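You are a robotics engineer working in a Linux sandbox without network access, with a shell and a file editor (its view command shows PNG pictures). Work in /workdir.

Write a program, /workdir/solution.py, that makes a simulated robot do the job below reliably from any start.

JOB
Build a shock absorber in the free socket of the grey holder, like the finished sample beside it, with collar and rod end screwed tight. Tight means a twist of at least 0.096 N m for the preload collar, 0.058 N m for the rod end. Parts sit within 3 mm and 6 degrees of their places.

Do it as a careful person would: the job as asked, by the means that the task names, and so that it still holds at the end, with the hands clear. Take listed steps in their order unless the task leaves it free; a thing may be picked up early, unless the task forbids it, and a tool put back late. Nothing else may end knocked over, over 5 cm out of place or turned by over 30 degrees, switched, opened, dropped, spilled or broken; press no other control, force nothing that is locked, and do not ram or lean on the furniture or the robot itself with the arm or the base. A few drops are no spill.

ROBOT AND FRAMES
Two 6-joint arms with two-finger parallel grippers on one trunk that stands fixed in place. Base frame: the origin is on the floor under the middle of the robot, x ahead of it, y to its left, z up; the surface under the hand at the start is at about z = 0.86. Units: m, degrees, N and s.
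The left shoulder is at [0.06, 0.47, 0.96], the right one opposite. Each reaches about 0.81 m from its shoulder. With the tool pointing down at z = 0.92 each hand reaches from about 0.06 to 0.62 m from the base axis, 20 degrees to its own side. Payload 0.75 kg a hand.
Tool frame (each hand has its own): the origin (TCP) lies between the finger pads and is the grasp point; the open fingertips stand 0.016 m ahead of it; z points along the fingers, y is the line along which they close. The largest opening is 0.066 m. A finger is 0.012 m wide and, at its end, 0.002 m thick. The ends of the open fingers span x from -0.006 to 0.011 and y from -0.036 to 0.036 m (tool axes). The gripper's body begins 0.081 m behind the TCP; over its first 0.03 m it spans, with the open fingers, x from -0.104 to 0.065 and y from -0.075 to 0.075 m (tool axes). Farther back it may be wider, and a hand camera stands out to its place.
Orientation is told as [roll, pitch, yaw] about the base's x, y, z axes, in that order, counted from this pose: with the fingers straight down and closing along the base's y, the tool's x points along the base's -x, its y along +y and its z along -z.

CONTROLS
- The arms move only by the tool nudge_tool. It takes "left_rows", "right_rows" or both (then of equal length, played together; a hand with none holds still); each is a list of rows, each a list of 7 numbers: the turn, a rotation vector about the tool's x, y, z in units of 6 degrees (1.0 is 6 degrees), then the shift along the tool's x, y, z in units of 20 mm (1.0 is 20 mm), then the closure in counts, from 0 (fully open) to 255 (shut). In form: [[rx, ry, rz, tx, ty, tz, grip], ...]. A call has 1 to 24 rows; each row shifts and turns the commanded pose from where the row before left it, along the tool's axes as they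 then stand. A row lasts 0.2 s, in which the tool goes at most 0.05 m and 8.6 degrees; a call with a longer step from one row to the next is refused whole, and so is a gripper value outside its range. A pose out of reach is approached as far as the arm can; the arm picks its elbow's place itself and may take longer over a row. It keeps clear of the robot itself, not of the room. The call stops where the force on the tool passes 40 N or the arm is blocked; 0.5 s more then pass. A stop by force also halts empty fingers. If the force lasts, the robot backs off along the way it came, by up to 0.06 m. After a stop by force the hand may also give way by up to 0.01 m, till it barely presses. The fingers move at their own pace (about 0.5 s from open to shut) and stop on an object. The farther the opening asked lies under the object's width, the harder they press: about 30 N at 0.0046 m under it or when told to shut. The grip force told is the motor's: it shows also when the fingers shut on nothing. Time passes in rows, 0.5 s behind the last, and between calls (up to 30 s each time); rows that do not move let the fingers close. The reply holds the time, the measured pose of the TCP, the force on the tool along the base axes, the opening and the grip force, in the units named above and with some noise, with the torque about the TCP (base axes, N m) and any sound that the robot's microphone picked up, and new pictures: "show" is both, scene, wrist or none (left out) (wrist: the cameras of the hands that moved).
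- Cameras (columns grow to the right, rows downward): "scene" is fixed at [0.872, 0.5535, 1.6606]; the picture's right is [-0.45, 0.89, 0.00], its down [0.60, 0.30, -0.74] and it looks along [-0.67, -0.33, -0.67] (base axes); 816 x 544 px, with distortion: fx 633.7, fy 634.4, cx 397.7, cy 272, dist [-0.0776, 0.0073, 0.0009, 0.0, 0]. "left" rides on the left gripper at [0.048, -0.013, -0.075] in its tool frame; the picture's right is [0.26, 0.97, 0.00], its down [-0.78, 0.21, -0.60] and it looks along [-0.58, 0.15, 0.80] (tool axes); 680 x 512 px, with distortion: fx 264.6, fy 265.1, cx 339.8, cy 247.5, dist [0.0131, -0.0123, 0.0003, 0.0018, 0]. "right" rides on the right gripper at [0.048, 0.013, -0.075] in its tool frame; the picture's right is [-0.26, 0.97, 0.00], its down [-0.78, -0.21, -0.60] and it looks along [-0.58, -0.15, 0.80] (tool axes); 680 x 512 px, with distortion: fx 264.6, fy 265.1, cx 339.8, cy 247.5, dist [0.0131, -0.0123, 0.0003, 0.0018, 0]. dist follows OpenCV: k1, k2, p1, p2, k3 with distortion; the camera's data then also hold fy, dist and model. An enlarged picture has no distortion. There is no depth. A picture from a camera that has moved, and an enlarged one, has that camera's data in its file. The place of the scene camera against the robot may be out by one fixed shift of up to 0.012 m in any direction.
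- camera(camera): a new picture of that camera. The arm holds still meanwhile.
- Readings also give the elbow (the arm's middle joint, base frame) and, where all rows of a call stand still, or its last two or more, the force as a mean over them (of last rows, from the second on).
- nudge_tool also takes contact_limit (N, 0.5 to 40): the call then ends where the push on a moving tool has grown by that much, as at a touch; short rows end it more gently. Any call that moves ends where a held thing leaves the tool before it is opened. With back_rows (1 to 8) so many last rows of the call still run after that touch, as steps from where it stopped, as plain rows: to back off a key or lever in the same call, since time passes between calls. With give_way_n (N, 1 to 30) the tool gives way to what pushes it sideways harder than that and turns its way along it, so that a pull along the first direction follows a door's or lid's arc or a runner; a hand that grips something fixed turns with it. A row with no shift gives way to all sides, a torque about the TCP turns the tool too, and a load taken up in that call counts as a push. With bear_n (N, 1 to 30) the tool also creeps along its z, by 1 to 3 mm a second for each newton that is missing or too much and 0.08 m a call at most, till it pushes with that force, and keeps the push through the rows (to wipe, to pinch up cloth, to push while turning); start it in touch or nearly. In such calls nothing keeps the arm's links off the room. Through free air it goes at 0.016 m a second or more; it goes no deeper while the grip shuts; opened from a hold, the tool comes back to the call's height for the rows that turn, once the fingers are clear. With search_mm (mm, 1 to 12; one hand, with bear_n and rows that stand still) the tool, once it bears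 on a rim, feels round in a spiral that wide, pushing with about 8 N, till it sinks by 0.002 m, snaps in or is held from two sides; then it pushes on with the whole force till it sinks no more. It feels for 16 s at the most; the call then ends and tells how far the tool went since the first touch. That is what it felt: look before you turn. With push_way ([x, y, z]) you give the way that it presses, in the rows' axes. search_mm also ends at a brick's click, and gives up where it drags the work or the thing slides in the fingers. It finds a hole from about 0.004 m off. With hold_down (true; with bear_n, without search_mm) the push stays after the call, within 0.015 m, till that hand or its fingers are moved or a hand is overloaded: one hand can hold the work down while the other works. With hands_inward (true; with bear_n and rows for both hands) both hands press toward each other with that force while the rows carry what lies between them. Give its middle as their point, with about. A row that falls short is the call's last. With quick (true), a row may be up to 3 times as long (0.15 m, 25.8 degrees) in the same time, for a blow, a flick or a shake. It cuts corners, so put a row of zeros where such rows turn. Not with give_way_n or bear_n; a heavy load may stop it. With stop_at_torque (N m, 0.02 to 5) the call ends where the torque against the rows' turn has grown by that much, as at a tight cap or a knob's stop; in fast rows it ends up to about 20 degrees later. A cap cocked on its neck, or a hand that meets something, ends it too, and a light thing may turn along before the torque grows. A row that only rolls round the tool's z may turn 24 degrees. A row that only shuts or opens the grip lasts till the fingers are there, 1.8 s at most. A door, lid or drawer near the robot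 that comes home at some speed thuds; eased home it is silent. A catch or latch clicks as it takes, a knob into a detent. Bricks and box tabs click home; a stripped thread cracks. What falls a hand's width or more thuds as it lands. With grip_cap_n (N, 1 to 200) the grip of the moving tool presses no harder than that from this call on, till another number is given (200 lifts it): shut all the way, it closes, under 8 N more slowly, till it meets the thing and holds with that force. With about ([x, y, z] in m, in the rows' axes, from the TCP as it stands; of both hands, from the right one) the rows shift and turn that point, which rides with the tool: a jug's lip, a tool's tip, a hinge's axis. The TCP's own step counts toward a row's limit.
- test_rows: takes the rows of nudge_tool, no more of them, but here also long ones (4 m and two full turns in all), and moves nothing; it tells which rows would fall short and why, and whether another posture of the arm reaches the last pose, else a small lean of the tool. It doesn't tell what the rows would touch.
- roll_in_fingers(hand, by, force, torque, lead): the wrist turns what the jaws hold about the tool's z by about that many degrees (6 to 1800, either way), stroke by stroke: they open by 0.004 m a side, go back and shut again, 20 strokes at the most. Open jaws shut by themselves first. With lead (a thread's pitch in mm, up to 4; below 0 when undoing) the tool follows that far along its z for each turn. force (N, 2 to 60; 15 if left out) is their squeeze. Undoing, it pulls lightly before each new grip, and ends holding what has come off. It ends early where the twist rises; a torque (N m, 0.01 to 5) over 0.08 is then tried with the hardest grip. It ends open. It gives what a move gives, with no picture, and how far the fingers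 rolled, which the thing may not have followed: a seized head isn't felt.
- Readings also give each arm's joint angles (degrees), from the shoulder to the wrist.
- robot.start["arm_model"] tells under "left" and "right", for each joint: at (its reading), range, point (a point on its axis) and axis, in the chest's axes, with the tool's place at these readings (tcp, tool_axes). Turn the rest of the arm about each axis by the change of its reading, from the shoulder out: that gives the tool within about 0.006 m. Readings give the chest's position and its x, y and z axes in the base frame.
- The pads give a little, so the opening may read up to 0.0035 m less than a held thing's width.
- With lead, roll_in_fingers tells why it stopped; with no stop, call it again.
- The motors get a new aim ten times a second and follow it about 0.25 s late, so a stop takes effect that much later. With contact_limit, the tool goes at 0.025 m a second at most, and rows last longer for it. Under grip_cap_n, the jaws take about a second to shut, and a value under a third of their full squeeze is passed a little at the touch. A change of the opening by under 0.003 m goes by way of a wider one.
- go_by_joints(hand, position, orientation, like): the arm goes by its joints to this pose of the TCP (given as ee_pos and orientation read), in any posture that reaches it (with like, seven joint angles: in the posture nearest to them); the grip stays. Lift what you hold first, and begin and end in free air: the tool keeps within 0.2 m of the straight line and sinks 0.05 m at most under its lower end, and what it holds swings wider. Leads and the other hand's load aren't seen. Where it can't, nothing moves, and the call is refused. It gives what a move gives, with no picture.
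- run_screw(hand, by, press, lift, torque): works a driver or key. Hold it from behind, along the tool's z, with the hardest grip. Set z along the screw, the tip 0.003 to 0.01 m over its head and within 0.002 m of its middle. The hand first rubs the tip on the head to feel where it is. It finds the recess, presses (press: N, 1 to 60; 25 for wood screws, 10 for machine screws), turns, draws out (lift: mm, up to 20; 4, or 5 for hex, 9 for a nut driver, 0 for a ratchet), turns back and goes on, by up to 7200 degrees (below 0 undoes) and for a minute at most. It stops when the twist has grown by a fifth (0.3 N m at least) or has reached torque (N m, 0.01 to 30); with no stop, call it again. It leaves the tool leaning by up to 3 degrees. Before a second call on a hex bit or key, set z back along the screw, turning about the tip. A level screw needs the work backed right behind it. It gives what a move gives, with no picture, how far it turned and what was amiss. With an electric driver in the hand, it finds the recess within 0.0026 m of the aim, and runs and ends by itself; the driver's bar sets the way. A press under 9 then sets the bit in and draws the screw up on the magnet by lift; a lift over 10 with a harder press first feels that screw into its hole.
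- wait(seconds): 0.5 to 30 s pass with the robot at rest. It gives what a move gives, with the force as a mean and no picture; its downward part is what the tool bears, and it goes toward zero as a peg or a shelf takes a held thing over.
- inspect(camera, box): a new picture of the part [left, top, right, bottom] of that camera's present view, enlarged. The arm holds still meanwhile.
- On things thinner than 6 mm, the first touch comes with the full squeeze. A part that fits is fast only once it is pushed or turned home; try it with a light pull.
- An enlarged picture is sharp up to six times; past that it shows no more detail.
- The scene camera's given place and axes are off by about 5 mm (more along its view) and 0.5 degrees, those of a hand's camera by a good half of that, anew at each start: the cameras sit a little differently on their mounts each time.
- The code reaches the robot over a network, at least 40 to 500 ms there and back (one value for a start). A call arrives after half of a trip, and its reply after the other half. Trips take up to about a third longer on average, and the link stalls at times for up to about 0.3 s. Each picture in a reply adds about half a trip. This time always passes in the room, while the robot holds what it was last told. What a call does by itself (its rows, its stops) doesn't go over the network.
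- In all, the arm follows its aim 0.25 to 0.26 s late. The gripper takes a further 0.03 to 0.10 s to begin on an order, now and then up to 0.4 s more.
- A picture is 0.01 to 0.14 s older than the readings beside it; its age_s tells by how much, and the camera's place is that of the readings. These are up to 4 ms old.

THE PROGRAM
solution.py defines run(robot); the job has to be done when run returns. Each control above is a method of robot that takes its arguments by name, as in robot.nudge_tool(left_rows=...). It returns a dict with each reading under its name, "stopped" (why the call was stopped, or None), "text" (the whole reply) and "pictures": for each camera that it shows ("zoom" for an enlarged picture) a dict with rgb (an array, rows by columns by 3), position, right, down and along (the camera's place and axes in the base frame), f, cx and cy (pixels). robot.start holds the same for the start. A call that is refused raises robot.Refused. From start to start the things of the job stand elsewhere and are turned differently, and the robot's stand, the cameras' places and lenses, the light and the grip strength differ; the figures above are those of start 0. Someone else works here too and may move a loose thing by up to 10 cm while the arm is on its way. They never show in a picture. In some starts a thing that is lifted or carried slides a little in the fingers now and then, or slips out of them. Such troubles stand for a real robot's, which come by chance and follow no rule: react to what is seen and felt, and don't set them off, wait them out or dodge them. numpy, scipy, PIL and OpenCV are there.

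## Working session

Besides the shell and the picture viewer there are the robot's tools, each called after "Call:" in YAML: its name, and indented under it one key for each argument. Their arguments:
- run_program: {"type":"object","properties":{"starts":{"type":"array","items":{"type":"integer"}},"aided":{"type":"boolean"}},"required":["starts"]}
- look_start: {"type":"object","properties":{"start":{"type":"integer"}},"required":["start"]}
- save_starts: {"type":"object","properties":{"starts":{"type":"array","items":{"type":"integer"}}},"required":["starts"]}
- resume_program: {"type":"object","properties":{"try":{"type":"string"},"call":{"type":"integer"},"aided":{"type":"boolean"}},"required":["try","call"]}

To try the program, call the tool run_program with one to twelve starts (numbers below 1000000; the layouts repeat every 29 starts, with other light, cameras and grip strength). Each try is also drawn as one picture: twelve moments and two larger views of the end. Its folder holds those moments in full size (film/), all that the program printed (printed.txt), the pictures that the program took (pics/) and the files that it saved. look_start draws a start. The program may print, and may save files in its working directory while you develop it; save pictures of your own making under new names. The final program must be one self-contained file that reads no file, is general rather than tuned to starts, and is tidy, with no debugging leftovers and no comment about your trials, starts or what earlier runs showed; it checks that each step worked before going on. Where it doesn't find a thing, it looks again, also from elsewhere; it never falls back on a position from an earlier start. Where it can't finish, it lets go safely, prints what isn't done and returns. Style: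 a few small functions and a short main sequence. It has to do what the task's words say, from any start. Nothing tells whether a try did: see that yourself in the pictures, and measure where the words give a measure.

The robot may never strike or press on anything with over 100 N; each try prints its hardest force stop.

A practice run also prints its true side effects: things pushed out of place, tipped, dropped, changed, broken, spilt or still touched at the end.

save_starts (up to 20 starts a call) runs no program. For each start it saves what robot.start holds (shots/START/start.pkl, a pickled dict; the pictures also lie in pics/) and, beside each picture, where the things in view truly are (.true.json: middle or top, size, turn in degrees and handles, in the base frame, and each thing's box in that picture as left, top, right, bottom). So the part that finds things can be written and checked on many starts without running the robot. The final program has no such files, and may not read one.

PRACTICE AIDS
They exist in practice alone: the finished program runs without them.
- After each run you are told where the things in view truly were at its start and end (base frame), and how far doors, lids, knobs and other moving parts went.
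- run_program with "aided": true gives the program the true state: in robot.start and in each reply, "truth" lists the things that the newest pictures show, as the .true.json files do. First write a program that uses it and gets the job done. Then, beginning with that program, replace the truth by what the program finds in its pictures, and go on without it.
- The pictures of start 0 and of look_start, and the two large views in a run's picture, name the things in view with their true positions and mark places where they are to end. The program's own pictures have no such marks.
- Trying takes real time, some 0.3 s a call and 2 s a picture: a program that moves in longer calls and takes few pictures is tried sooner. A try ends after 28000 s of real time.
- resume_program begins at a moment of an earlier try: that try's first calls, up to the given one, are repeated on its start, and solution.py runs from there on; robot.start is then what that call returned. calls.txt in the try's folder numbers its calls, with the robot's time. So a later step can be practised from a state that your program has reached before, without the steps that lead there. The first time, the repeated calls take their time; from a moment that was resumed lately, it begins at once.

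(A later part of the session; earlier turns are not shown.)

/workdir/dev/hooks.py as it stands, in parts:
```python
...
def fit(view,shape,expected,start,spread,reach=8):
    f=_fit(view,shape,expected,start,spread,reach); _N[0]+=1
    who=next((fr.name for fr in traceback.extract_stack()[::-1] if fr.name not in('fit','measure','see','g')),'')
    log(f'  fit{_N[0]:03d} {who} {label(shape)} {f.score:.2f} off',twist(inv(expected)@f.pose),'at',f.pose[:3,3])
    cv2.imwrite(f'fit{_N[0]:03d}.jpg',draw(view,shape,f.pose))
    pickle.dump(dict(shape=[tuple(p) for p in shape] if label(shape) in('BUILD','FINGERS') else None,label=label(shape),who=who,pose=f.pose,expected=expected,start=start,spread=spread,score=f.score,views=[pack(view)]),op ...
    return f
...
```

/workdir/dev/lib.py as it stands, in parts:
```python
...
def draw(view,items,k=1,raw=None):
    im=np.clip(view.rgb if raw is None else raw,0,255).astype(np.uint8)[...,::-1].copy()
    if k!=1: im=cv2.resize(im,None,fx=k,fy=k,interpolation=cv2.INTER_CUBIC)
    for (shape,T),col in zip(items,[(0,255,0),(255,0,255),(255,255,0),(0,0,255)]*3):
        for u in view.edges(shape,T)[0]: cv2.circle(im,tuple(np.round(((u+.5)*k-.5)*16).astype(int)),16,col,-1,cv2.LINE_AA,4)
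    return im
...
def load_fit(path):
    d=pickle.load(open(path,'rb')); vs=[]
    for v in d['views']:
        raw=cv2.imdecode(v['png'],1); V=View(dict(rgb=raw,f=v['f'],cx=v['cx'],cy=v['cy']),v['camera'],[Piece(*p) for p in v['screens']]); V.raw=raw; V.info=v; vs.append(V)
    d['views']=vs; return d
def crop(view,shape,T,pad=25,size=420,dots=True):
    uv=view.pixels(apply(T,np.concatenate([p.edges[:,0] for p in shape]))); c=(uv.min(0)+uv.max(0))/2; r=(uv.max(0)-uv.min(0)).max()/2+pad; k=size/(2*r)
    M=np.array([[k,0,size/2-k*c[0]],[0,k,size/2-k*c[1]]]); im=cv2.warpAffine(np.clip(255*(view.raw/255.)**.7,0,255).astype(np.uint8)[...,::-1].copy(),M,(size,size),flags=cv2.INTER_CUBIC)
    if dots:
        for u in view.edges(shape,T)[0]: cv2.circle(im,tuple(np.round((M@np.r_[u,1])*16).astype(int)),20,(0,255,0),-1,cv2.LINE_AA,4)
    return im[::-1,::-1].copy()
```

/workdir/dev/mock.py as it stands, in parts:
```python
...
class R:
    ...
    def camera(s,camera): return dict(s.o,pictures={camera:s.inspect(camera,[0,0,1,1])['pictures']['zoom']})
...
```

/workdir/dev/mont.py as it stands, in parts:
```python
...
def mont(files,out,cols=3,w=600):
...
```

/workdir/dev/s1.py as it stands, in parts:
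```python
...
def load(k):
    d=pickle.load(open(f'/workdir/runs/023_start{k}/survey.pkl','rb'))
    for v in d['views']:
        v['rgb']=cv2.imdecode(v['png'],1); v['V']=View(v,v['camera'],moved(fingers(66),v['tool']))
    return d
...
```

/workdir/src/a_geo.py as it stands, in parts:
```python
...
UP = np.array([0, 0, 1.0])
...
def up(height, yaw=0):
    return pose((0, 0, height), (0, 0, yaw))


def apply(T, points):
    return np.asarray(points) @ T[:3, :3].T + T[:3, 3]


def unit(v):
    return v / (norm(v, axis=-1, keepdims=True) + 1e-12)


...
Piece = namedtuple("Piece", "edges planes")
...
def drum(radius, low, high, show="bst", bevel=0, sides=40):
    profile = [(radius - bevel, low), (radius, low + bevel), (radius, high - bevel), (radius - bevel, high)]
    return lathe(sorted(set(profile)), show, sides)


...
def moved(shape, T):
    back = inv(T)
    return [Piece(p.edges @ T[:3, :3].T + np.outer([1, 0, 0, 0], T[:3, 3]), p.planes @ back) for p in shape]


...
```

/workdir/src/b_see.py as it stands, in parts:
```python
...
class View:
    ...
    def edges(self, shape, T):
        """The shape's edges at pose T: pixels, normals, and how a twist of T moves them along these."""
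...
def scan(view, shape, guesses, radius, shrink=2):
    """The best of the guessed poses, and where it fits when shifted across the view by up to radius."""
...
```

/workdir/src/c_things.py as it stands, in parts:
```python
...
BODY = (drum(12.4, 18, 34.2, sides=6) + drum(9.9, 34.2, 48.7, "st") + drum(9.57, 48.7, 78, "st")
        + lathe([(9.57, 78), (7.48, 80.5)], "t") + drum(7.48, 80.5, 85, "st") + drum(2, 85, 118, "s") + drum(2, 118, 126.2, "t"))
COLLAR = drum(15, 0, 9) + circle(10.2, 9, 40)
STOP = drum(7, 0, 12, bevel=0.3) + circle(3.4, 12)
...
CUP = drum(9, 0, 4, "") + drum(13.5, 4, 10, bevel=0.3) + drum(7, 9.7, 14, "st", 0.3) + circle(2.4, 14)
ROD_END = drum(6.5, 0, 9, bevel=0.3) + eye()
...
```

View /workdir/view/a.png

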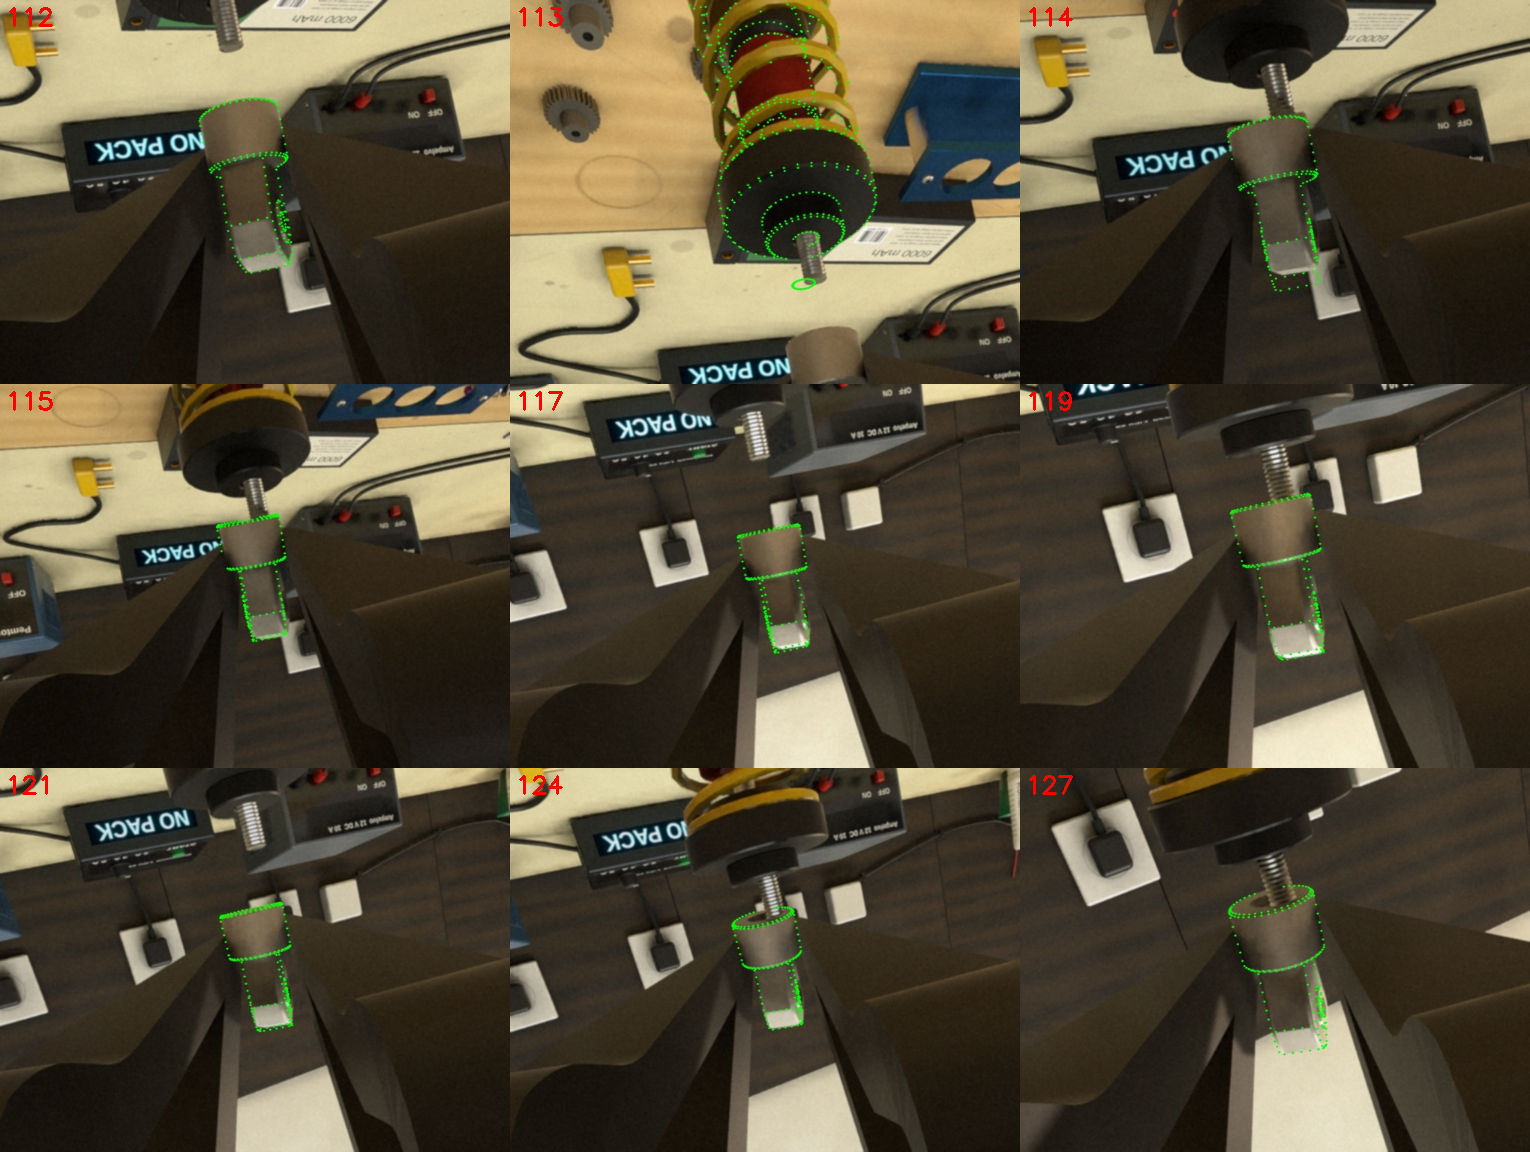

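```bash
cd /workdir && for r in runs/02[0-4]_*; do echo $r $(ls $r/fit*.pkl 2>/dev/null | wc -l) $(grep -c find_axis $r/log.txt 2>/dev/null); done; grep -E "seated [a-z]" runs/024_start89/log.txt; grep -E "seated [a-z]" runs/024_start109/log.txt | grep -v -E "collar|rod end"; grep -E "find_axis" runs/024_start89/log.txt | tail -12; cat dev/mont.py
```

```text
runs/020_start3 57 0
runs/020_start4 143 0
runs/021_start30 92 0
runs/021_start31 69 0
runs/021_start34 129 0
runs/021_start36 114 0
runs/021_start39 160 0
runs/021_start40 0 0
runs/021_start41 26 0
runs/021_start46 45 0
runs/021_start48 110 0
runs/021_start51 69 0
runs/021_start53 56 0
runs/021_start57 140 0
runs/022_start41 6 0
runs/023_start60 0
runs/023_start62 0
runs/023_start63 0
runs/023_start68 0
runs/023_start69 0
runs/023_start70 0
runs/023_start74 0
runs/023_start75 0
runs/023_start78 0
runs/023_start80 0
runs/023_start82 0
runs/023_start85 0
runs/024_start109 156 44
runs/024_start89 142 24
seated shock body [ -0.1   0.3   0.5   0.1   0.1 -10.6]
seated preload collar [-0.3  0.2 38.2  0.3  0.4  0.5]
seated preload collar [-0.1  0.3 38.2  0.7  0.5  1.3]
seated preload collar [ 0.1  0.5 37.7  0.   0.1 -3.2]
seated preload collar [-0.   0.1 36.7 -0.2  0.  -0.4]
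seated preload collar [-0.1  0.  35.8 -0.1 -0.1 -3.7]
seated preload collar [-0.   0.  34.9 -0.1 -0.   1.7]
seated preload collar [ 0.3 -0.4 34.5 -0.7 -0.3  2.5]
seated preload collar [-0.1  0.1 34.6 -0.2  0.1  0.8]
seated preload collar [-0.1 -0.1 34.5 -0.2  0.1  0.4]
seated preload collar [-0.1 -0.1 34.4 -0.3  0.1  0.2]
seated preload collar [ 0.3 -0.2 34.5 -0.3 -0.2 -2.2]
seated bump stop [-0.2  0.4 86.4 -0.5 -0.5  3.2]
seated shock spring [ -0.4   0.2  43.5   0.3  -1.7 -85.7]
seated spring cup [ -1.2   1.  105.   -1.2  -1.6   0.4]
seated shock body [-0.1 -0.5  0.3  0.   0.2  7.6]
seated bump stop [-0.8  0.3 86.9  0.  -0.4  0.2]
seated shock spring [-1.4  0.8 42.4 -0.2 -0.2 -5.4]
seated spring cup [ -1.8   0.4 105.8  -0.   -0.5   1.6]
  fit068 find_axis BUILD 0.74 off [-1.2  0.6  0.  -0.3  1.  -0.2] at [-1.4  1.9  1.4]
  fit076 find_axis BUILD 0.82 off [ 0.4  0.3  0.1 -0.8 -0.5 -0.2] at [0.4 0.3 0.1]
  fit078 find_axis BUILD 0.66 off [-1.   1.   0.4  0.7  0.9 -0.4] at [-0.7  1.3  0.5]
  fit091 find_axis BUILD 0.38 off [-0.8  1.3  0.4  0.6  0.8  0.2] at [-0.8  1.3  0.4]
  fit092 find_axis BUILD 0.47 off [-2.3  2.2  1.7  0.8  1.4  0.7] at [-2.3  2.2  1.7]
  fit095 find_axis BUILD 0.66 off [ 1.3 -1.4 -1.5 -0.3 -0.1 -0.1] at [-1.   0.8  0.1]
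  fit103 find_axis BUILD 0.44 off [-1.6  1.5  1.3  0.9  1.  -0.4] at [-1.6  1.5  1.3]
  fit105 find_axis BUILD 0.46 off [-0.2  0.5 -0.1  0.3  0.6  0.3] at [-1.8  2.   1.2]
  fit113 find_axis BUILD 0.47 off [-1.4  0.6  0.4  0.9  1.3  0.3] at [-1.4  0.6  0.4]
  fit118 find_axis BUILD 0.48 off [-0.1  0.5 -0.   0.2  0.   1.2] at [-1.6  1.1  0.4]
  fit122 find_axis BUILD 0.45 off [ 0.3  0.1 -0.3  0.  -0.1  1. ] at [-1.3  1.2  0.1]
  fit126 find_axis BUILD 0.47 off [-0.   0.   0.1 -0.1  0.1  1.4] at [-1.3  1.3  0.2]
import sys,cv2,numpy as np
def mont(files,out,cols=3,w=600):
    ims=[]
    for f in files:
        im=cv2.imread(f) if isinstance(f,str) else f
        im=cv2.resize(im,(w,int(round(w*im.shape[0]/im.shape[1]))),interpolation=cv2.INTER_AREA if im.shape[1]>w else cv2.INTER_CUBIC)
        if isinstance(f,str): cv2.putText(im,'/'.join(f.split('/')[-1:]),(4,14),0,0.45,(0,255,255),1)
        ims.append(im)
    H=max(i.shape[0] for i in ims)
    ims=[np.pad(i,((0,H-i.shape[0]),(0,0),(0,0))) for i in ims]
    while len(ims)%cols: ims.append(ims[0]*0)
    cv2.imwrite(out,np.vstack([np.hstack(ims[i:i+cols]) for i in range(0,len(ims),cols)]))
if __name__=='__main__': mont(sys.argv[4:],sys.argv[1],int(sys.argv[2]),int(sys.argv[3]))
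```

```bash
cd /workdir && grep -n -E "fit09[0-9]|fit10[0-6]|plan_way|sink|settle" runs/024_start89/log.txt | sed -n '/spring/,$p' | cut -c1-150 | head -50; cat > dev/t1.py <<'E'
from lib import *
ims=[]
for r,ns in (('024_start89',(91,92,93,95,103,105,106,113)),):
    for n in ns:
        d=load_fit(f'/workdir/runs/{r}/fit{n:03d}.pkl'); sh=[Piece(*p) for p in d['shape']] if d['shape'] else globals()[d['label']]
        v=d['views'][0]; im=draw(v,[(sh,d['pose'])],raw=255*(v.raw/255.)**.7)[::-1,::-1].copy(); cv2.putText(im,f"{n} {d['who']} {d['score']:.2f}",(5,25),0,0.8,(0,0,255),2); ims.append(im)
mont(ims,'/workdir/view/a.png',3,640)
E
cd dev && python3 t1.py
```

```text
230:plan_way --- shock spring right lean 50 take 5 put 25 margin 5 ()
231:plan_way --- shock spring right lean 30 take 40 put 60 margin 32 (array([-110,  -60,    0]),)
232:plan_way --- shock spring left lean 30 take -55 put -45 margin 33 ()
238:sink True err [ 0.3  0.1 -0.1] r n=343 t=575 corner [   9.6 -195.9   46.5] F [0.9, 0.8, 3.0] open 43.0 q [40 23 91 -2 35 -2]
239:settle err [ 0.3  0.1 -0.1]
247:sink False err [0.9 1.3 2.9] r n=358 t=596 corner [-107.9  -54.9   43.7] F [-1.6, -2.7, 6.1] open 24.6 q [58 28 83 -1 38 -5]
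253:sink True err [ 0.1 -0.1 -0.2] l n=370 t=618 corner [-107.3  -61.9   44.4] F [1.8, -0.9, 1.9] open 43.0 q [56 24 88  0 38  2]
254:settle err [ 0.1 -0.1 -0.2]
263:  fit090 check SPRING 0.59 off [-0.4  0.  -0.6  0.1  0.   1.4] at [  0.6  -0.7 132. ]
265:  fit091 find_axis BUILD 0.38 off [-0.8  1.3  0.4  0.6  0.8  0.2] at [-0.8  1.3  0.4]
266:  fit092 find_axis BUILD 0.47 off [-2.3  2.2  1.7  0.8  1.4  0.7] at [-2.3  2.2  1.7]
267:sink True err [-0.5  0.6 -0.7] l n=389 t=644 corner [  1.   -1.3 127.2] F [2.2, -2.2, 2.1] open 24.6 q [44 26 69  1 56 -1]
268:settle err [ 0.  -0.2  0. ]
269:sink True err [-0.3  0.  -0.5] l n=395 t=651 corner [  1.1  -1.6 120.9] F [-2.6, 1.0, -0.1] open 24.6 q [44 26 70  1 55 -1]
270:sink True err [-0.2  0.4 -0.1] l n=401 t=659 corner [ 0.  -0.6 88. ] F [0.2, -0.6, 2.5] open 24.6 q [44 26 76  1 48 -1]
271:  fit093 check SPRING 0.51 off [ 1.4  0.5  0.4  0.2 -0.7  1.8] at [-0.5  0.8 45.2]
272:  fit094 check SPRING 0.57 off [ 2.3 -0.3  0.  -0.2 -1.1 -6.8] at [ 0.   0.2 44.8]
274:  fit095 find_axis BUILD 0.66 off [ 1.3 -1.4 -1.5 -0.3 -0.1 -0.1] at [-1.   0.8  0.1]
275:  fit096 seated SPRING 0.59 off [-0.2 -0.4  0.3  1.2 -0.9  4.3] at [-0.4  0.7 43.6]
278:plan_way --- spring cup left lean 30 take -20 put -45 margin 16 ()
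281:  fit097 find CUP 0.54 off [-0.  -0.2 -0.8 -0.3 -0.1 -2.6] at [-101.6  169.    -0.8]
282:  fit098 find CUP 0.59 off [ 0.   0.1  0.1 -0.2 -0.  -0.1] at [-101.5  169.1   -0.6]
283:sink True err [-0.   0.2  0.1] l n=414 t=675 corner [-101.1  169.1    3.5] F [-0.4, 0.6, 2.2] open 44.6 q [ 42   3 130 -31  22  48]
284:settle err [-0.   0.2  0.1]
285:  fit099 check CUP 0.68 off [ 0.1  0.5 -0.   0.3 -0.1  2. ] at [-101.5  171.1   38.6]
289:  fit100 check CUP 0.64 off [ 0.7 -0.6 -0.   0.   0.  -0.6] at [-40.3  42.4 144.8]
291:  fit101 sight HOLDER 0.64 off [ 1.1 -1.1 -1.7 -0.6 -0.1 -0.3] at [ 1.1 -1.1 -1.7]
293:  fit102 check CUP 0.67 off [-0.5  0.1 -0.4  0.   0.1  0. ] at [ -0.1  -0.7 135.7]
295:  fit103 find_axis BUILD 0.44 off [-1.6  1.5  1.3  0.9  1.  -0.4] at [-1.6  1.5  1.3]
296:sink True err [-0.5 -0.3  0.3] l n=425 t=692 corner [ -0.   -0.9 134.3] F [-1.5, 1.3, 0.3] open 26.1 q [44 24 71  1 54 -1]
297:settle err [-0.1 -0.5  0.3]
298:sink True err [-0.5 -0.4 -0.6] l n=428 t=696 corner [ -0.1  -0.8 126.9] F [1.3, -0.8, 2.8] open 26.1 q [44 25 71  1 53 -2]
299:sink True err [-0.2  0.1  0.4] l n=431 t=700 corner [ -0.2  -0.1 109.9] F [1.6, -2.3, 4.0] open 26.1 q [44 25 74  1 50 -2]
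300:  fit104 check CUP 0.66 off [0.  0.1 0.4 0.1 0.6 0.9] at [  0.2  -0.  106.3]
302:  fit105 find_axis BUILD 0.46 off [-0.2  0.5 -0.1  0.3  0.6  0.3] at [-1.8  2.   1.2]
303:  fit106 seated CUP 0.58 off [-1.2  1.   0.8 -1.2 -1.6  0.4] at [ -0.1   0.7 106.2]
306:plan_way --- rod end right lean 50 take 10 put 25 margin 13 ()
312:sink True err [0.2 0.2 0.3] r n=445 t=722 corner [  29.2 -150.9    5.3] F [-1.7, -2.6, 1.7] open 30.6 q [ 53  34  91 -73  33  94]
313:settle err [0.2 0.2 0.3]
325:sink True err [-1.1  0.8 -1.7] r n=456 t=739 corner [  1.3   0.4 130.8] F [1.1, 0.4, 2.4] open 12.2 q [ 61  42  50 -40  49  50]
326:settle err [ 0.4 -0.2  0.9]
327:sink False err [1.4 1.  3.3] r n=466 t=752 corner [  3.6   0.5 129.5] F [2.6, 4.1, 8.5] open 12.3 q [ 61  42  50 -40  48  51]
335:sink True err [-0.5  0.1 -0.3] r n=475 t=761 corner [  4.    0.7 131.5] F [-0.8, -1.8, 1.4] open 12.3 q [ 64  38  69 -83  37  90]
336:settle err [-0.4  0.   2.2]
337:sink False err [0.7 0.1 4.6] r n=478 t=765 corner [  5.    0.7 130.1] F [-0.6, -1.6, 6.0] open 12.3 q [ 64  39  69 -84  37  92]
344:sink True err [-0.4 -0.7 -0.7] r n=486 t=773 corner [  5.1  -0.3 131.6] F [-2.0, -3.0, 1.7] open 12.3 q [ 63  37  70 -79  34  87]
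345:settle err [-0.2 -0.3  2.3]
346:sink False err [1.1 0.2 2.3] r n=494 t=783 corner [  6.5   0.6 128.4] F [1.2, 0.6, 7.0] open 12.3 q [ 62  38  70 -82  33  91]
353:sink True err [-1.  -0.9 -0.6] r n=501 t=790 corner [  4.2  -0.1 131.4] F [-1.5, -4.0, 1.7] open 12.3 q [  64   38   77 -111   38  119]
354:settle err [-0.2  0.2  2.6]
```

View /workdir/view/a.png

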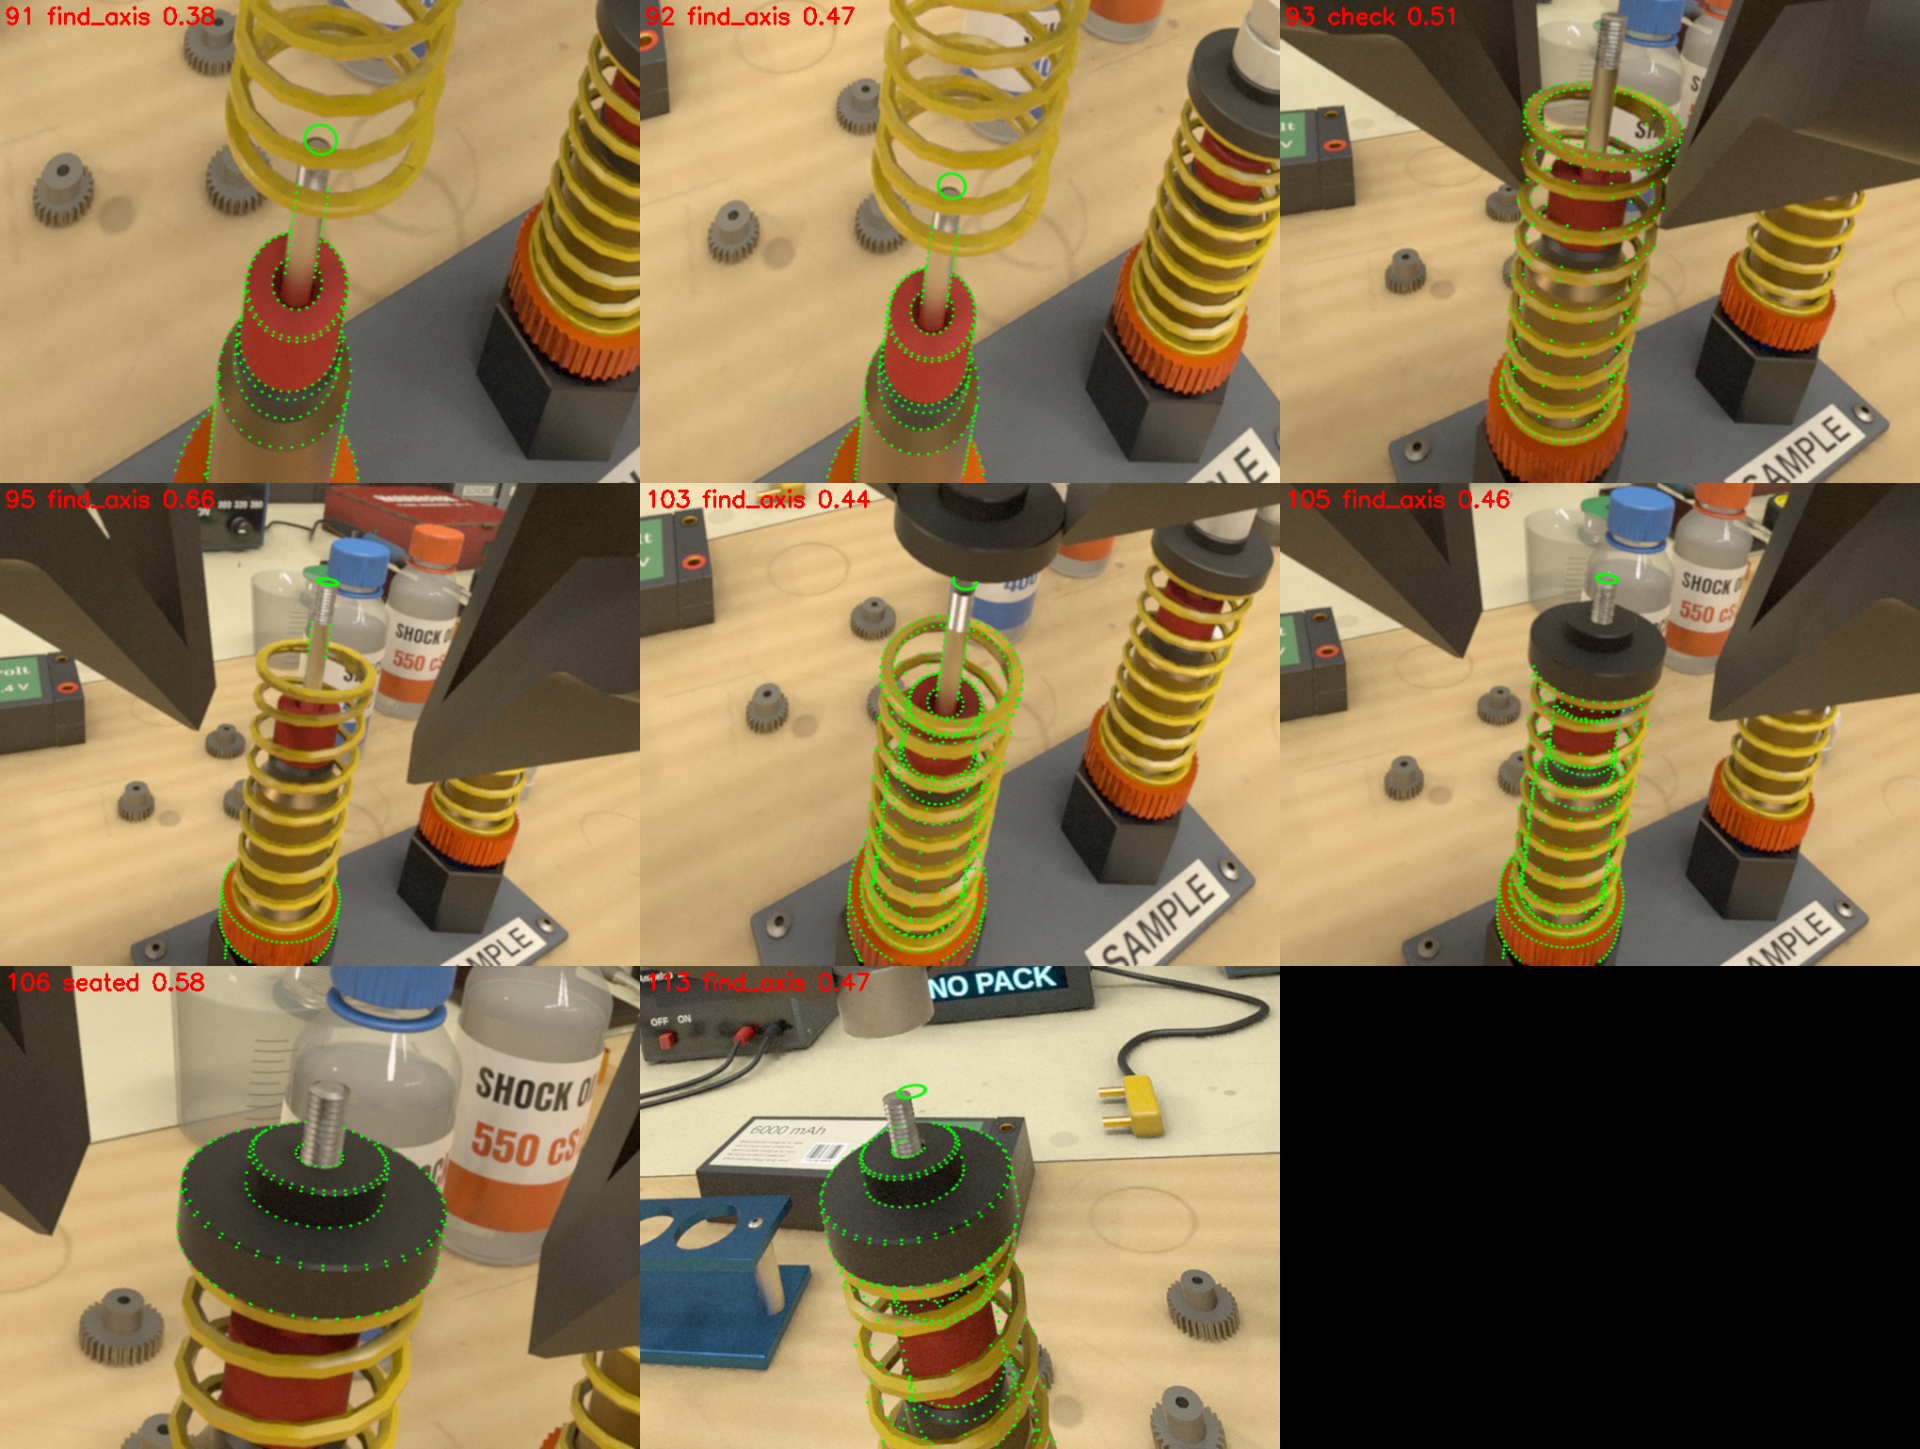

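```bash
cd /workdir && cat > dev/t2.py <<'E'
from lib import *
import os
for r in sorted(glob.glob('/workdir/runs/02[014]_*')):
    fs=sorted(glob.glob(r+'/fit*.pkl')); out=[]
    for f in fs:
        d=pickle.load(open(f,'rb'))
        out.append((int(f[-7:-4]),d.get('label'),d.get('who'),len(d['shape']) if d.get('shape') else 0,len(d['views']),d['pose'][:3,3]))
    idx=[i for i,o in enumerate(out) if o[1]=='ROD_END']
    if not idx: print(os.path.basename(r),'none',set(o[1] for o in out)); continue
    hi=[i for i in idx if out[i][5][2]>100]
    if hi:
        print(os.path.basename(r))
        for o in out[hi[0]:hi[0]+9]: print('   ',o)
E
cd dev && python3 t2.py 2>&1 | cut -c1-140
```

```text
020_start3 none {'shape8', 'BODY', 'BUILD', 'HOLDER', 'COLLAR'}
020_start4
    (83, 'ROD_END', None, 0, 1, array([  3.73,  -0.84, 137.79]))
    (84, 'BUILD', None, 20, 1, array([ 0.95, -0.14, -0.01]))
    (85, 'ROD_END', None, 0, 1, array([  0.82,  -0.49, 123.43]))
    (86, 'BUILD', None, 20, 1, array([ 0.1 , -0.28,  0.02]))
    (87, 'ROD_END', None, 0, 1, array([ -0.62,   0.15, 123.33]))
    (88, 'BUILD', None, 20, 1, array([ 0.2 , -0.27, -0.97]))
    (89, 'ROD_END', None, 0, 1, array([ -0.81,   1.44, 122.52]))
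    (90, 'BUILD', None, 20, 1, array([ 0.06, -0.46, -0.75]))
    (91, 'ROD_END', None, 0, 1, array([ -0.16,   1.13, 122.52]))
021_start30 none {'shape8', 'BODY', 'BUILD', 'HOLDER', 'COLLAR'}
021_start31 none {'shape8', 'BODY', 'BUILD', 'HOLDER', 'COLLAR', 'STOP', 'SPRING'}
021_start34
    (95, 'ROD_END', None, 0, 1, array([  1.8 ,   2.09, 137.62]))
    (96, 'BUILD', None, 20, 1, array([-0.2 , -0.19,  0.19]))
    (97, 'ROD_END', None, 0, 1, array([  0.23,   0.57, 123.42]))
    (98, 'BUILD', None, 20, 1, array([0.32, 0.6 , 0.05]))
    (99, 'ROD_END', None, 0, 1, array([ -0.61,  -0.54, 123.56]))
    (100, 'BUILD', None, 20, 1, array([ 0.27,  0.63, -0.03]))
    (101, 'ROD_END', None, 0, 1, array([ -0.93,  -0.84, 123.64]))
    (102, 'BUILD', None, 20, 1, array([-0.07, -0.56, -0.11]))
    (103, 'ROD_END', None, 0, 1, array([ -1.24,  -0.29, 122.68]))
021_start36
    (78, 'ROD_END', None, 0, 1, array([  1.77,  -0.51, 136.63]))
    (79, 'BUILD', None, 20, 1, array([ 0.35, -0.08, -1.4 ]))
    (80, 'ROD_END', None, 0, 1, array([  1.89,  -2.03, 122.2 ]))
    (81, 'BUILD', None, 20, 1, array([ 0.73, -0.38, -1.06]))
    (82, 'ROD_END', None, 0, 1, array([  0.15,   0.51, 122.29]))
    (83, 'BUILD', None, 20, 1, array([ 0.6 ,  0.06, -0.45]))
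    (84, 'ROD_END', None, 0, 1, array([  0.48,  -0.69, 122.99]))
    (85, 'BUILD', None, 20, 1, array([-0.3 ,  0.16, -0.15]))
    (86, 'ROD_END', None, 0, 1, array([ -0.13,  -0.55, 122.55]))
021_start39
    (91, 'ROD_END', None, 0, 1, array([  3.82,   0.15, 137.08]))
    (92, 'BUILD', None, 20, 1, array([-1.55,  0.45, -0.36]))
    (93, 'ROD_END', None, 0, 1, array([  2.39,   1.74, 126.63]))
    (94, 'ROD_END', None, 0, 1, array([  1.35,   0.92, 137.19]))
    (95, 'BUILD', None, 20, 1, array([-1.52,  0.35, -0.23]))
    (96, 'ROD_END', None, 0, 1, array([  0.84,   1.19, 123.44]))
    (97, 'BUILD', None, 20, 1, array([-1.31,  0.21, -0.03]))
    (98, 'ROD_END', None, 0, 1, array([ -0.87,   0.13, 123.06]))
    (99, 'BUILD', None, 20, 1, array([-0.87,  0.06, -0.18]))
021_start40 none set()
021_start41 none {'shape8', 'BODY', 'BUILD', 'HOLDER', 'COLLAR'}
021_start46 none {'shape8', 'BODY', 'BUILD', 'HOLDER', 'COLLAR'}
021_start48
    (78, 'ROD_END', None, 0, 1, array([  1.37,  -0.33, 139.08]))
    (79, 'BUILD', None, 20, 1, array([-0.49, -0.53, -0.07]))
    (80, 'ROD_END', None, 0, 1, array([  1.26,   0.81, 122.74]))
    (81, 'BUILD', None, 20, 1, array([ 0.18, -0.89, -0.23]))
    (82, 'ROD_END', None, 0, 1, array([  0.41,  -0.19, 122.38]))
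    (83, 'BUILD', None, 20, 1, array([ 0.09, -1.  , -0.37]))
    (84, 'ROD_END', None, 0, 1, array([  0.49,  -0.5 , 122.13]))
    (85, 'BUILD', None, 20, 1, array([-0.74, -0.73,  0.08]))
    (86, 'ROD_END', None, 0, 1, array([ -0.14,  -0.44, 122.21]))
021_start51 none {'shape8', 'BODY', 'BUILD', 'HOLDER', 'COLLAR'}
021_start53 none {'shape8', 'BODY', 'BUILD', 'CUP', 'HOLDER', 'COLLAR', 'STOP', 'SPRING'}
021_start57
    (110, 'ROD_END', None, 0, 1, array([  0.41,   1.52, 137.3 ]))
    (111, 'BUILD', None, 20, 1, array([-0.66,  0.36,  0.18]))
    (112, 'ROD_END', None, 0, 1, array([  1.33,   0.46, 123.51]))
    (113, 'BUILD', None, 20, 1, array([-0.05,  0.62,  0.22]))
    (114, 'ROD_END', None, 0, 1, array([ -0.13,   0.17, 123.41]))
    (115, 'BUILD', None, 20, 1, array([-0.29,  0.63,  0.42]))
    (116, 'ROD_END', None, 0, 1, array([  0.32,  -0.12, 123.62]))
    (117, 'BUILD', None, 20, 1, array([-0.07,  1.4 , -0.09]))
    (118, 'ROD_END', None, 0, 1, array([ -0.92,   1.34, 122.6 ]))
024_start109
    (124, 'ROD_END', 'check', 0, 1, array([-56.35, -21.36, 146.36]))
    (125, 'HOLDER', 'sight', 0, 1, array([ 0.89,  0.08, -0.56]))
    (126, 'ROD_END', 'check', 0, 1, array([  2.76,   2.2 , 138.84]))
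    (127, 'BUILD', 'find_axis', 20, 1, array([-0.23,  0.69, -0.29]))
    (128, 'ROD_END', 'check', 0, 1, array([  0.74,   0.69, 123.19]))
    (129, 'BUILD', 'find_axis', 20, 1, array([ 0.68,  0.38, -0.66]))
    (130, 'ROD_END', 'seated', 0, 1, array([ -1.47,   0.42, 123.11]))
    (131, 'HOLDER', 'sight', 0, 1, array([-0.54, -0.12,  0.31]))
    (132, 'BUILD', 'find_axis', 20, 1, array([ 0.23,  1.11, -0.6 ]))
024_start89
    (110, 'ROD_END', 'check', 0, 1, array([-49.01, -27.77, 149.98]))
    (111, 'HOLDER', 'sight', 0, 1, array([-0.15, -0.13, -0.01]))
    (112, 'ROD_END', 'check', 0, 1, array([  0.94,  -0.36, 137.38]))
    (113, 'BUILD', 'find_axis', 20, 1, array([-1.44,  0.6 ,  0.43]))
    (114, 'ROD_END', 'check', 0, 1, array([  1.29,  -1.48, 127.61]))
    (115, 'ROD_END', 'check', 0, 1, array([ -0.73,  -2.32, 126.46]))
    (116, 'ROD_END', 'check', 0, 1, array([  1.34,  -0.5 , 140.51]))
    (117, 'ROD_END', 'check', 0, 1, array([  0.89,  -0.38, 140.5 ]))
    (118, 'BUILD', 'find_axis', 20, 1, array([-1.55,  1.1 ,  0.41]))
```

```bash
cd /workdir && cat > dev/t3.py <<'E'
from lib import *
cases=[('020_start4',84,85),('021_start34',96,97),('021_start36',79,80),('021_start39',92,96),('021_start39',95,96),('021_start48',79,80),('021_start57',111,112),('024_start109',127,128),('024_start89',113,None),('024_start89',118,None),('024_start89',126,None)]
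ROD=drum(2,85,118,'s')+drum(2,118,126.2,'st')
RIGID=BODY[:-2]+ROD+moved(COLLAR,up(34.2))
FULL=RIGID+moved(STOP,up(86))+moved(CUP,up(104.2))
TOP=moved(CUP[:-1],up(104.2))+drum(2,118.2,126.2,'st')
ims=[]
for r,a,b in cases:
    d=load_fit(f'/workdir/runs/{r}/fit{a:03d}.pkl'); v=d['views'][0]
    tip=lambda T:apply(T,[0,0,126.2])
    ray=tip(d['pose'])-v.camera[:3,3]; el=np.degrees(np.arcsin(-unit(ray)[2])); fw=unit(ray*[1,1,0]); R=np.array([np.cross(UP,fw),fw,UP])
    f1=fit(v,FULL,d['expected'],scan(v,FULL,[d['expected']],2)[1],[1.2,1.2,.8,.7,.7,2])
    f2=fit(v,TOP,f1.pose,f1.pose,[1.5,1.5,1,.3,.3,2],6)
    ref=tip(f2.pose)
    s=f"{r} {a} el {el:.0f} old {R@(tip(d['pose'])-ref)} full {R@(tip(f1.pose)-ref)} {f1.score:.2f} top {f2.score:.2f} at {ref}"
    if b:
        e=load_fit(f'/workdir/runs/{r}/fit{b:03d}.pkl'); w=e['views'][0]; w.screens=moved(ROD_END,e['pose'])+w.screens[:12]
        g=fit(w,TOP,f2.pose,scan(w,TOP,[f2.pose],3)[1],[1.5,1.5,1,.3,.3,2],6)
        s+=f" end-ref {R@(apply(e['pose'],[0,0,2.8])-ref)} end-cup(same pic) {R@(apply(e['pose'],[0,0,2.8])-tip(g.pose))} {g.score:.2f}"
    print(s)
    ims.append(crop(v,TOP,f2.pose))
mont(ims,'/workdir/view/a.png',4,420)
E
cd dev && python3 t3.py 2>&1 | cut -c1-260
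```

```text
020_start4 84 el 36 old [-0.69  0.19 -0.95] full [-0.    0.05 -0.05] 0.54 top 0.63 at [  0.3   -0.34 127.14] end-ref [-0.35  0.45 -0.91] end-cup(same pic) [ 0.05 -0.4  -1.18] 0.75
021_start34 96 el 40 old [-0.81  0.34 -0.52] full [-0.01 -0.01  0.02] 0.49 top 0.64 at [ -0.07  -0.32 126.9 ] end-ref [ 0.51  0.83 -0.68] end-cup(same pic) [ 0.11 -0.27 -0.88] 0.71
021_start36 79 el 31 old [-0.27  1.16 -1.27] full [ 0.    0.01 -0.  ] 0.56 top 0.68 at [  0.4    0.35 126.07] end-ref [-0.89  2.76 -1.07] end-cup(same pic) [-0.28  0.43 -1.23] 0.43
021_start39 92 el 38 old [-0.46  1.59 -1.02] full [-0.01  0.11 -0.11] 0.42 top 0.54 at [ -0.61   0.28 126.83] end-ref [ 0.44  1.76 -0.6 ] end-cup(same pic) [ 0.23 -0.24 -1.05] 0.65
021_start39 95 el 37 old [-0.47  1.58 -1.  ] full [-0.02  0.14 -0.13] 0.42 top 0.51 at [ -0.36   0.25 126.93] end-ref [ 0.55  1.52 -0.7 ] end-cup(same pic) [ 0.22 -0.23 -1.06] 0.64
021_start48 79 el 36 old [ 0.94  0.58 -0.41] full [ 0.02  0.05 -0.04] 0.54 top 0.64 at [ -0.1    0.26 126.52] end-ref [ 1.31  0.72 -0.98] end-cup(same pic) [ 0.09  0.37 -1.46] 0.79
021_start57 111 el 36 old [-0.54  0.69 -1.12] full [ 0.   -0.01 -0.  ] 0.54 top 0.63 at [ -0.11   0.1  127.49] end-ref [-0.12  1.55 -1.18] end-cup(same pic) [ 0.13 -0.25 -1.31] 0.75
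024_start109 127 el 29 old [-0.76  1.72 -1.43] full [ 0.02  0.06 -0.04] 0.61 top 0.67 at [ -1.68   0.48 127.33] end-ref [-0.22  2.48 -1.34] end-cup(same pic) [-0.1  -0.21 -1.2 ] 0.64
024_start89 113 el 24 old [-1.89  1.29 -0.83] full [-0.03  0.03 -0.02] 0.49 top 0.59 at [ -0.41  -0.05 127.41]
024_start89 118 el 8 old [-1.94  1.14 -0.75] full [-0.02  0.01 -0.01] 0.58 top 0.62 at [ -0.37   0.2  127.31]
024_start89 126 el -5 old [-2.   -0.03 -0.56] full [-0.19  0.15 -0.07] 0.45 top 0.34 at [  0.99   0.88 126.89]
```

View /workdir/view/a.png

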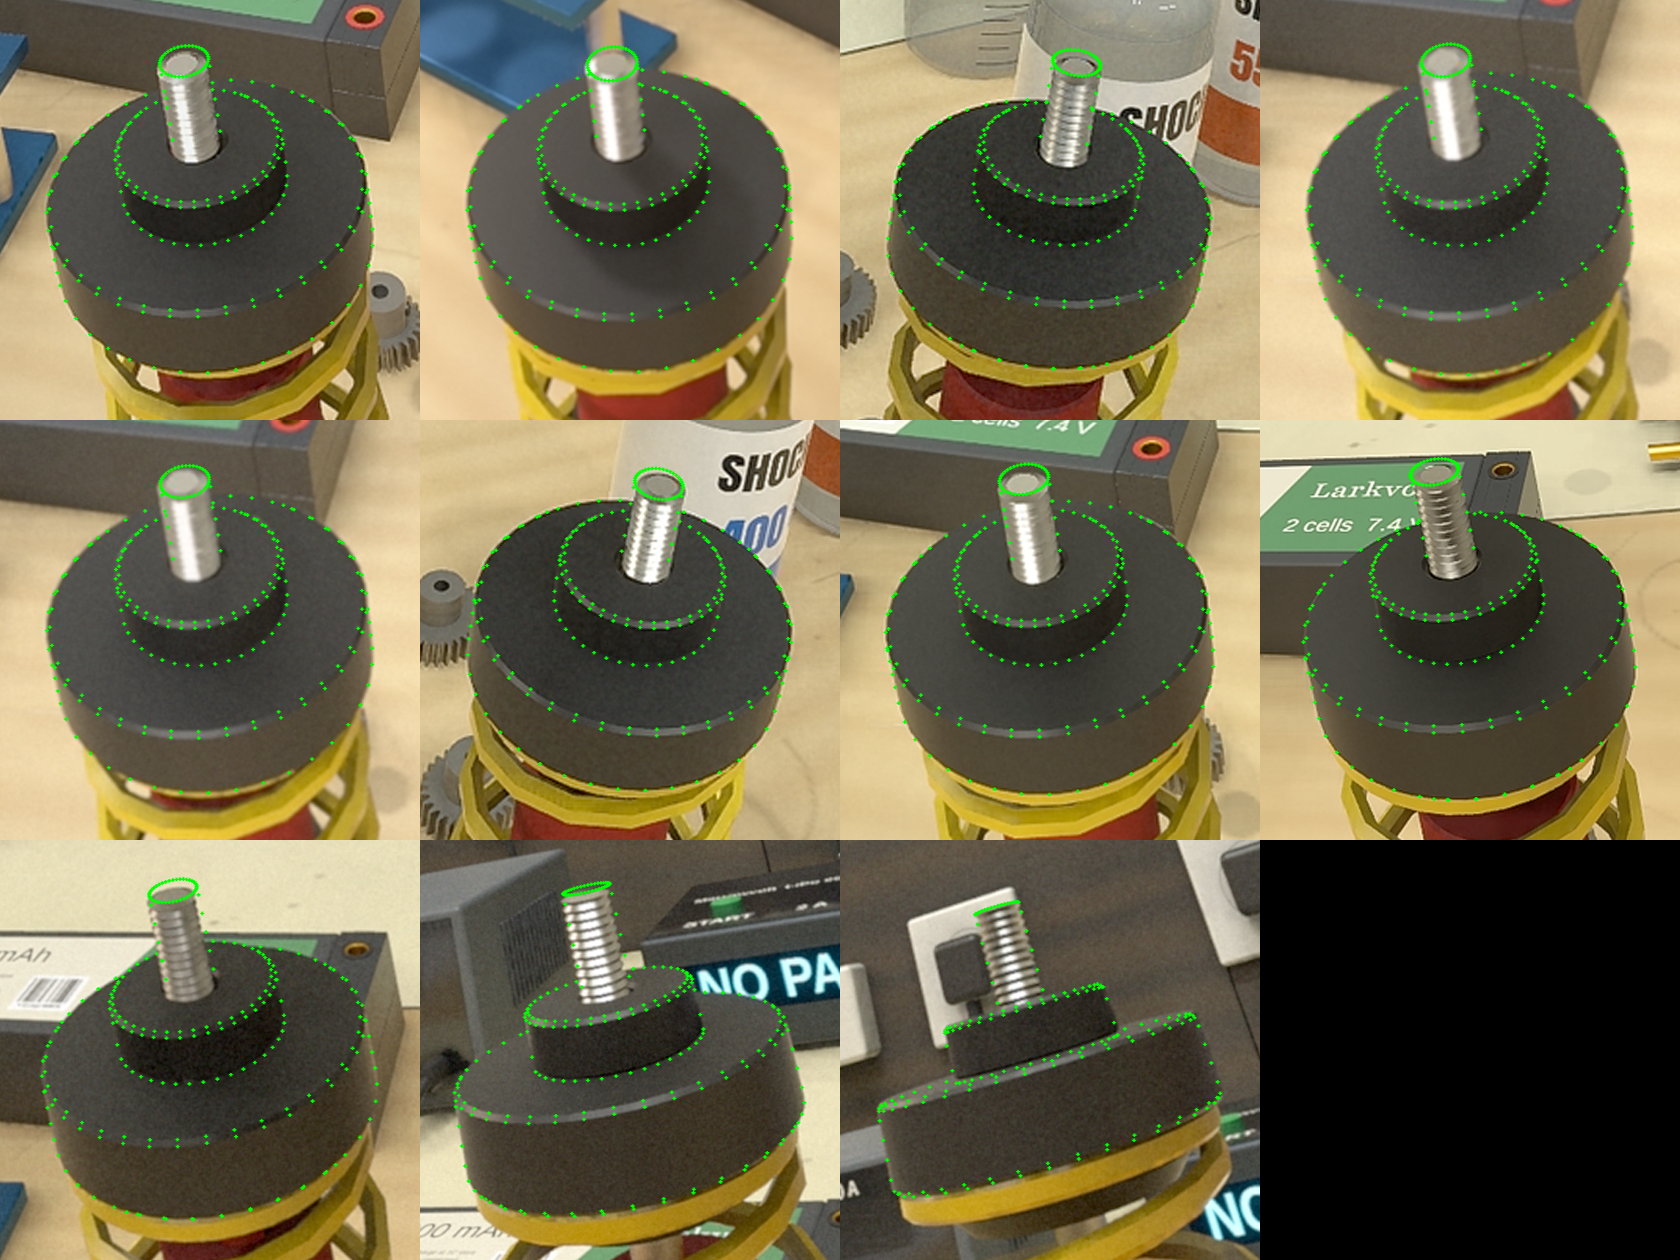

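```bash
cd /workdir && cat > dev/t4.py <<'E'
from lib import *
import os
ROD=drum(2,85,118,'s')+drum(2,118,126.2,'st')
RIGID=BODY[:-2]+ROD+moved(COLLAR,up(34.2))
V={'rigid':RIGID,'+stop':RIGID+moved(STOP,up(86)),'stopscreen':RIGID+[p._replace(edges=p.edges[:0]) for p in moved(STOP[:1],up(86))]}
ims=[]
for r in sorted(glob.glob('/workdir/runs/02[014]_*')):
    fs=sorted(glob.glob(r+'/fit*.pkl')); ds=[pickle.load(open(f,'rb')) for f in fs]
    for i,d in enumerate(ds):
        if d['label']=='BUILD' and ds[i-1]['label']=='CUP' and 130<ds[i-1]['pose'][2,3]<142:
            cups=[e for e in ds[i+1:i+6] if e['label']=='CUP' and e['pose'][2,3]<110]
            if not cups: continue
            d=load_fit(fs[i]); v=d['views'][0]
            tip=lambda T:apply(T,[0,0,126.2])
            ray=tip(d['pose'])-v.camera[:3,3]; el=np.degrees(np.arcsin(-unit(ray)[2])); fw=unit(ray*[1,1,0]); R=np.array([np.cross(UP,fw),fw,UP])
            ref=apply(cups[-1]['pose'],[0,0,14])+[0,0,7.5]
            s=f"{os.path.basename(r)} {i+1} el {el:.0f} old {R@(tip(d['pose'])-ref)} {d['score']:.2f}"
            for k,sh in V.items():
                f=fit(v,sh,d['expected'],scan(v,sh,[d['expected']],2)[1],[1.2,1.2,.8,.7,.7,2])
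                s+=f" {k} {R@(tip(f.pose)-ref)} {f.score:.2f}"
                if k=='stopscreen': ims.append(crop(v,sh,f.pose,size=500))
            print(s)
mont(ims,'/workdir/view/a.png',4,480)
E
cd dev && python3 t4.py 2>&1 | cut -c1-260
```

```text
020_start4 75 el 31 old [-0.08  0.7  -0.6 ] 0.45 rigid [ 0.23  0.58 -0.39] 0.57 +stop [ 0.22  0.41 -0.28] 0.54 stopscreen [ 0.23  0.57 -0.38] 0.60
021_start34 87 el 37 old [ 0.07  0.92 -0.44] 0.50 rigid [-0.07  1.11 -1.18] 0.55 +stop [-0.05  1.08 -1.15] 0.46 stopscreen [-0.07  1.07 -1.14] 0.59
021_start36 70 el 40 old [-0.05  0.79 -1.11] 0.54 rigid [-0.01 -0.16 -0.72] 0.56 +stop [-0.01 -0.15 -0.73] 0.53 stopscreen [-0.01 -0.07 -0.81] 0.58
021_start39 83 el 37 old [ 0.28  1.11 -0.19] 0.44 rigid [ 0.33  0.64 -0.66] 0.51 +stop [ 0.33  0.66 -0.67] 0.48 stopscreen [ 0.34  0.66 -0.68] 0.55
021_start48 70 el 36 old [ 0.91  0.77 -0.01] 0.47 rigid [-0.2  -0.52  0.52] 0.53 +stop [-0.23  0.61 -0.29] 0.53 stopscreen [-0.2  -0.53  0.53] 0.57
021_start53 53 el 22 old [ 0.46 -0.77  0.42] 0.36 rigid [ 0.5  -1.29  0.63] 0.58 +stop [ 0.47 -1.41  0.66] 0.49 stopscreen [ 0.5  -1.24  0.61] 0.65
021_start57 102 el 37 old [ 0.41  0.43 -0.7 ] 0.45 rigid [ 0.44  0.15 -0.51] 0.57 +stop [ 0.44 -0.25 -0.2 ] 0.47 stopscreen [ 0.45  0.16 -0.52] 0.63
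024_start109 116 el 42 old [ 0.19  1.45 -0.91] 0.40 rigid [ 0.19  0.46 -0.05] 0.56 +stop [ 0.18  0.52 -0.09] 0.50 stopscreen [ 0.19  0.48 -0.07] 0.58
024_start89 103 el 41 old [-0.51  1.43 -0.21] 0.44 rigid [-0.43  0.17 -0.54] 0.48 +stop [-0.43  0.78 -0.08] 0.47 stopscreen [-0.43  0.15 -0.52] 0.51
```

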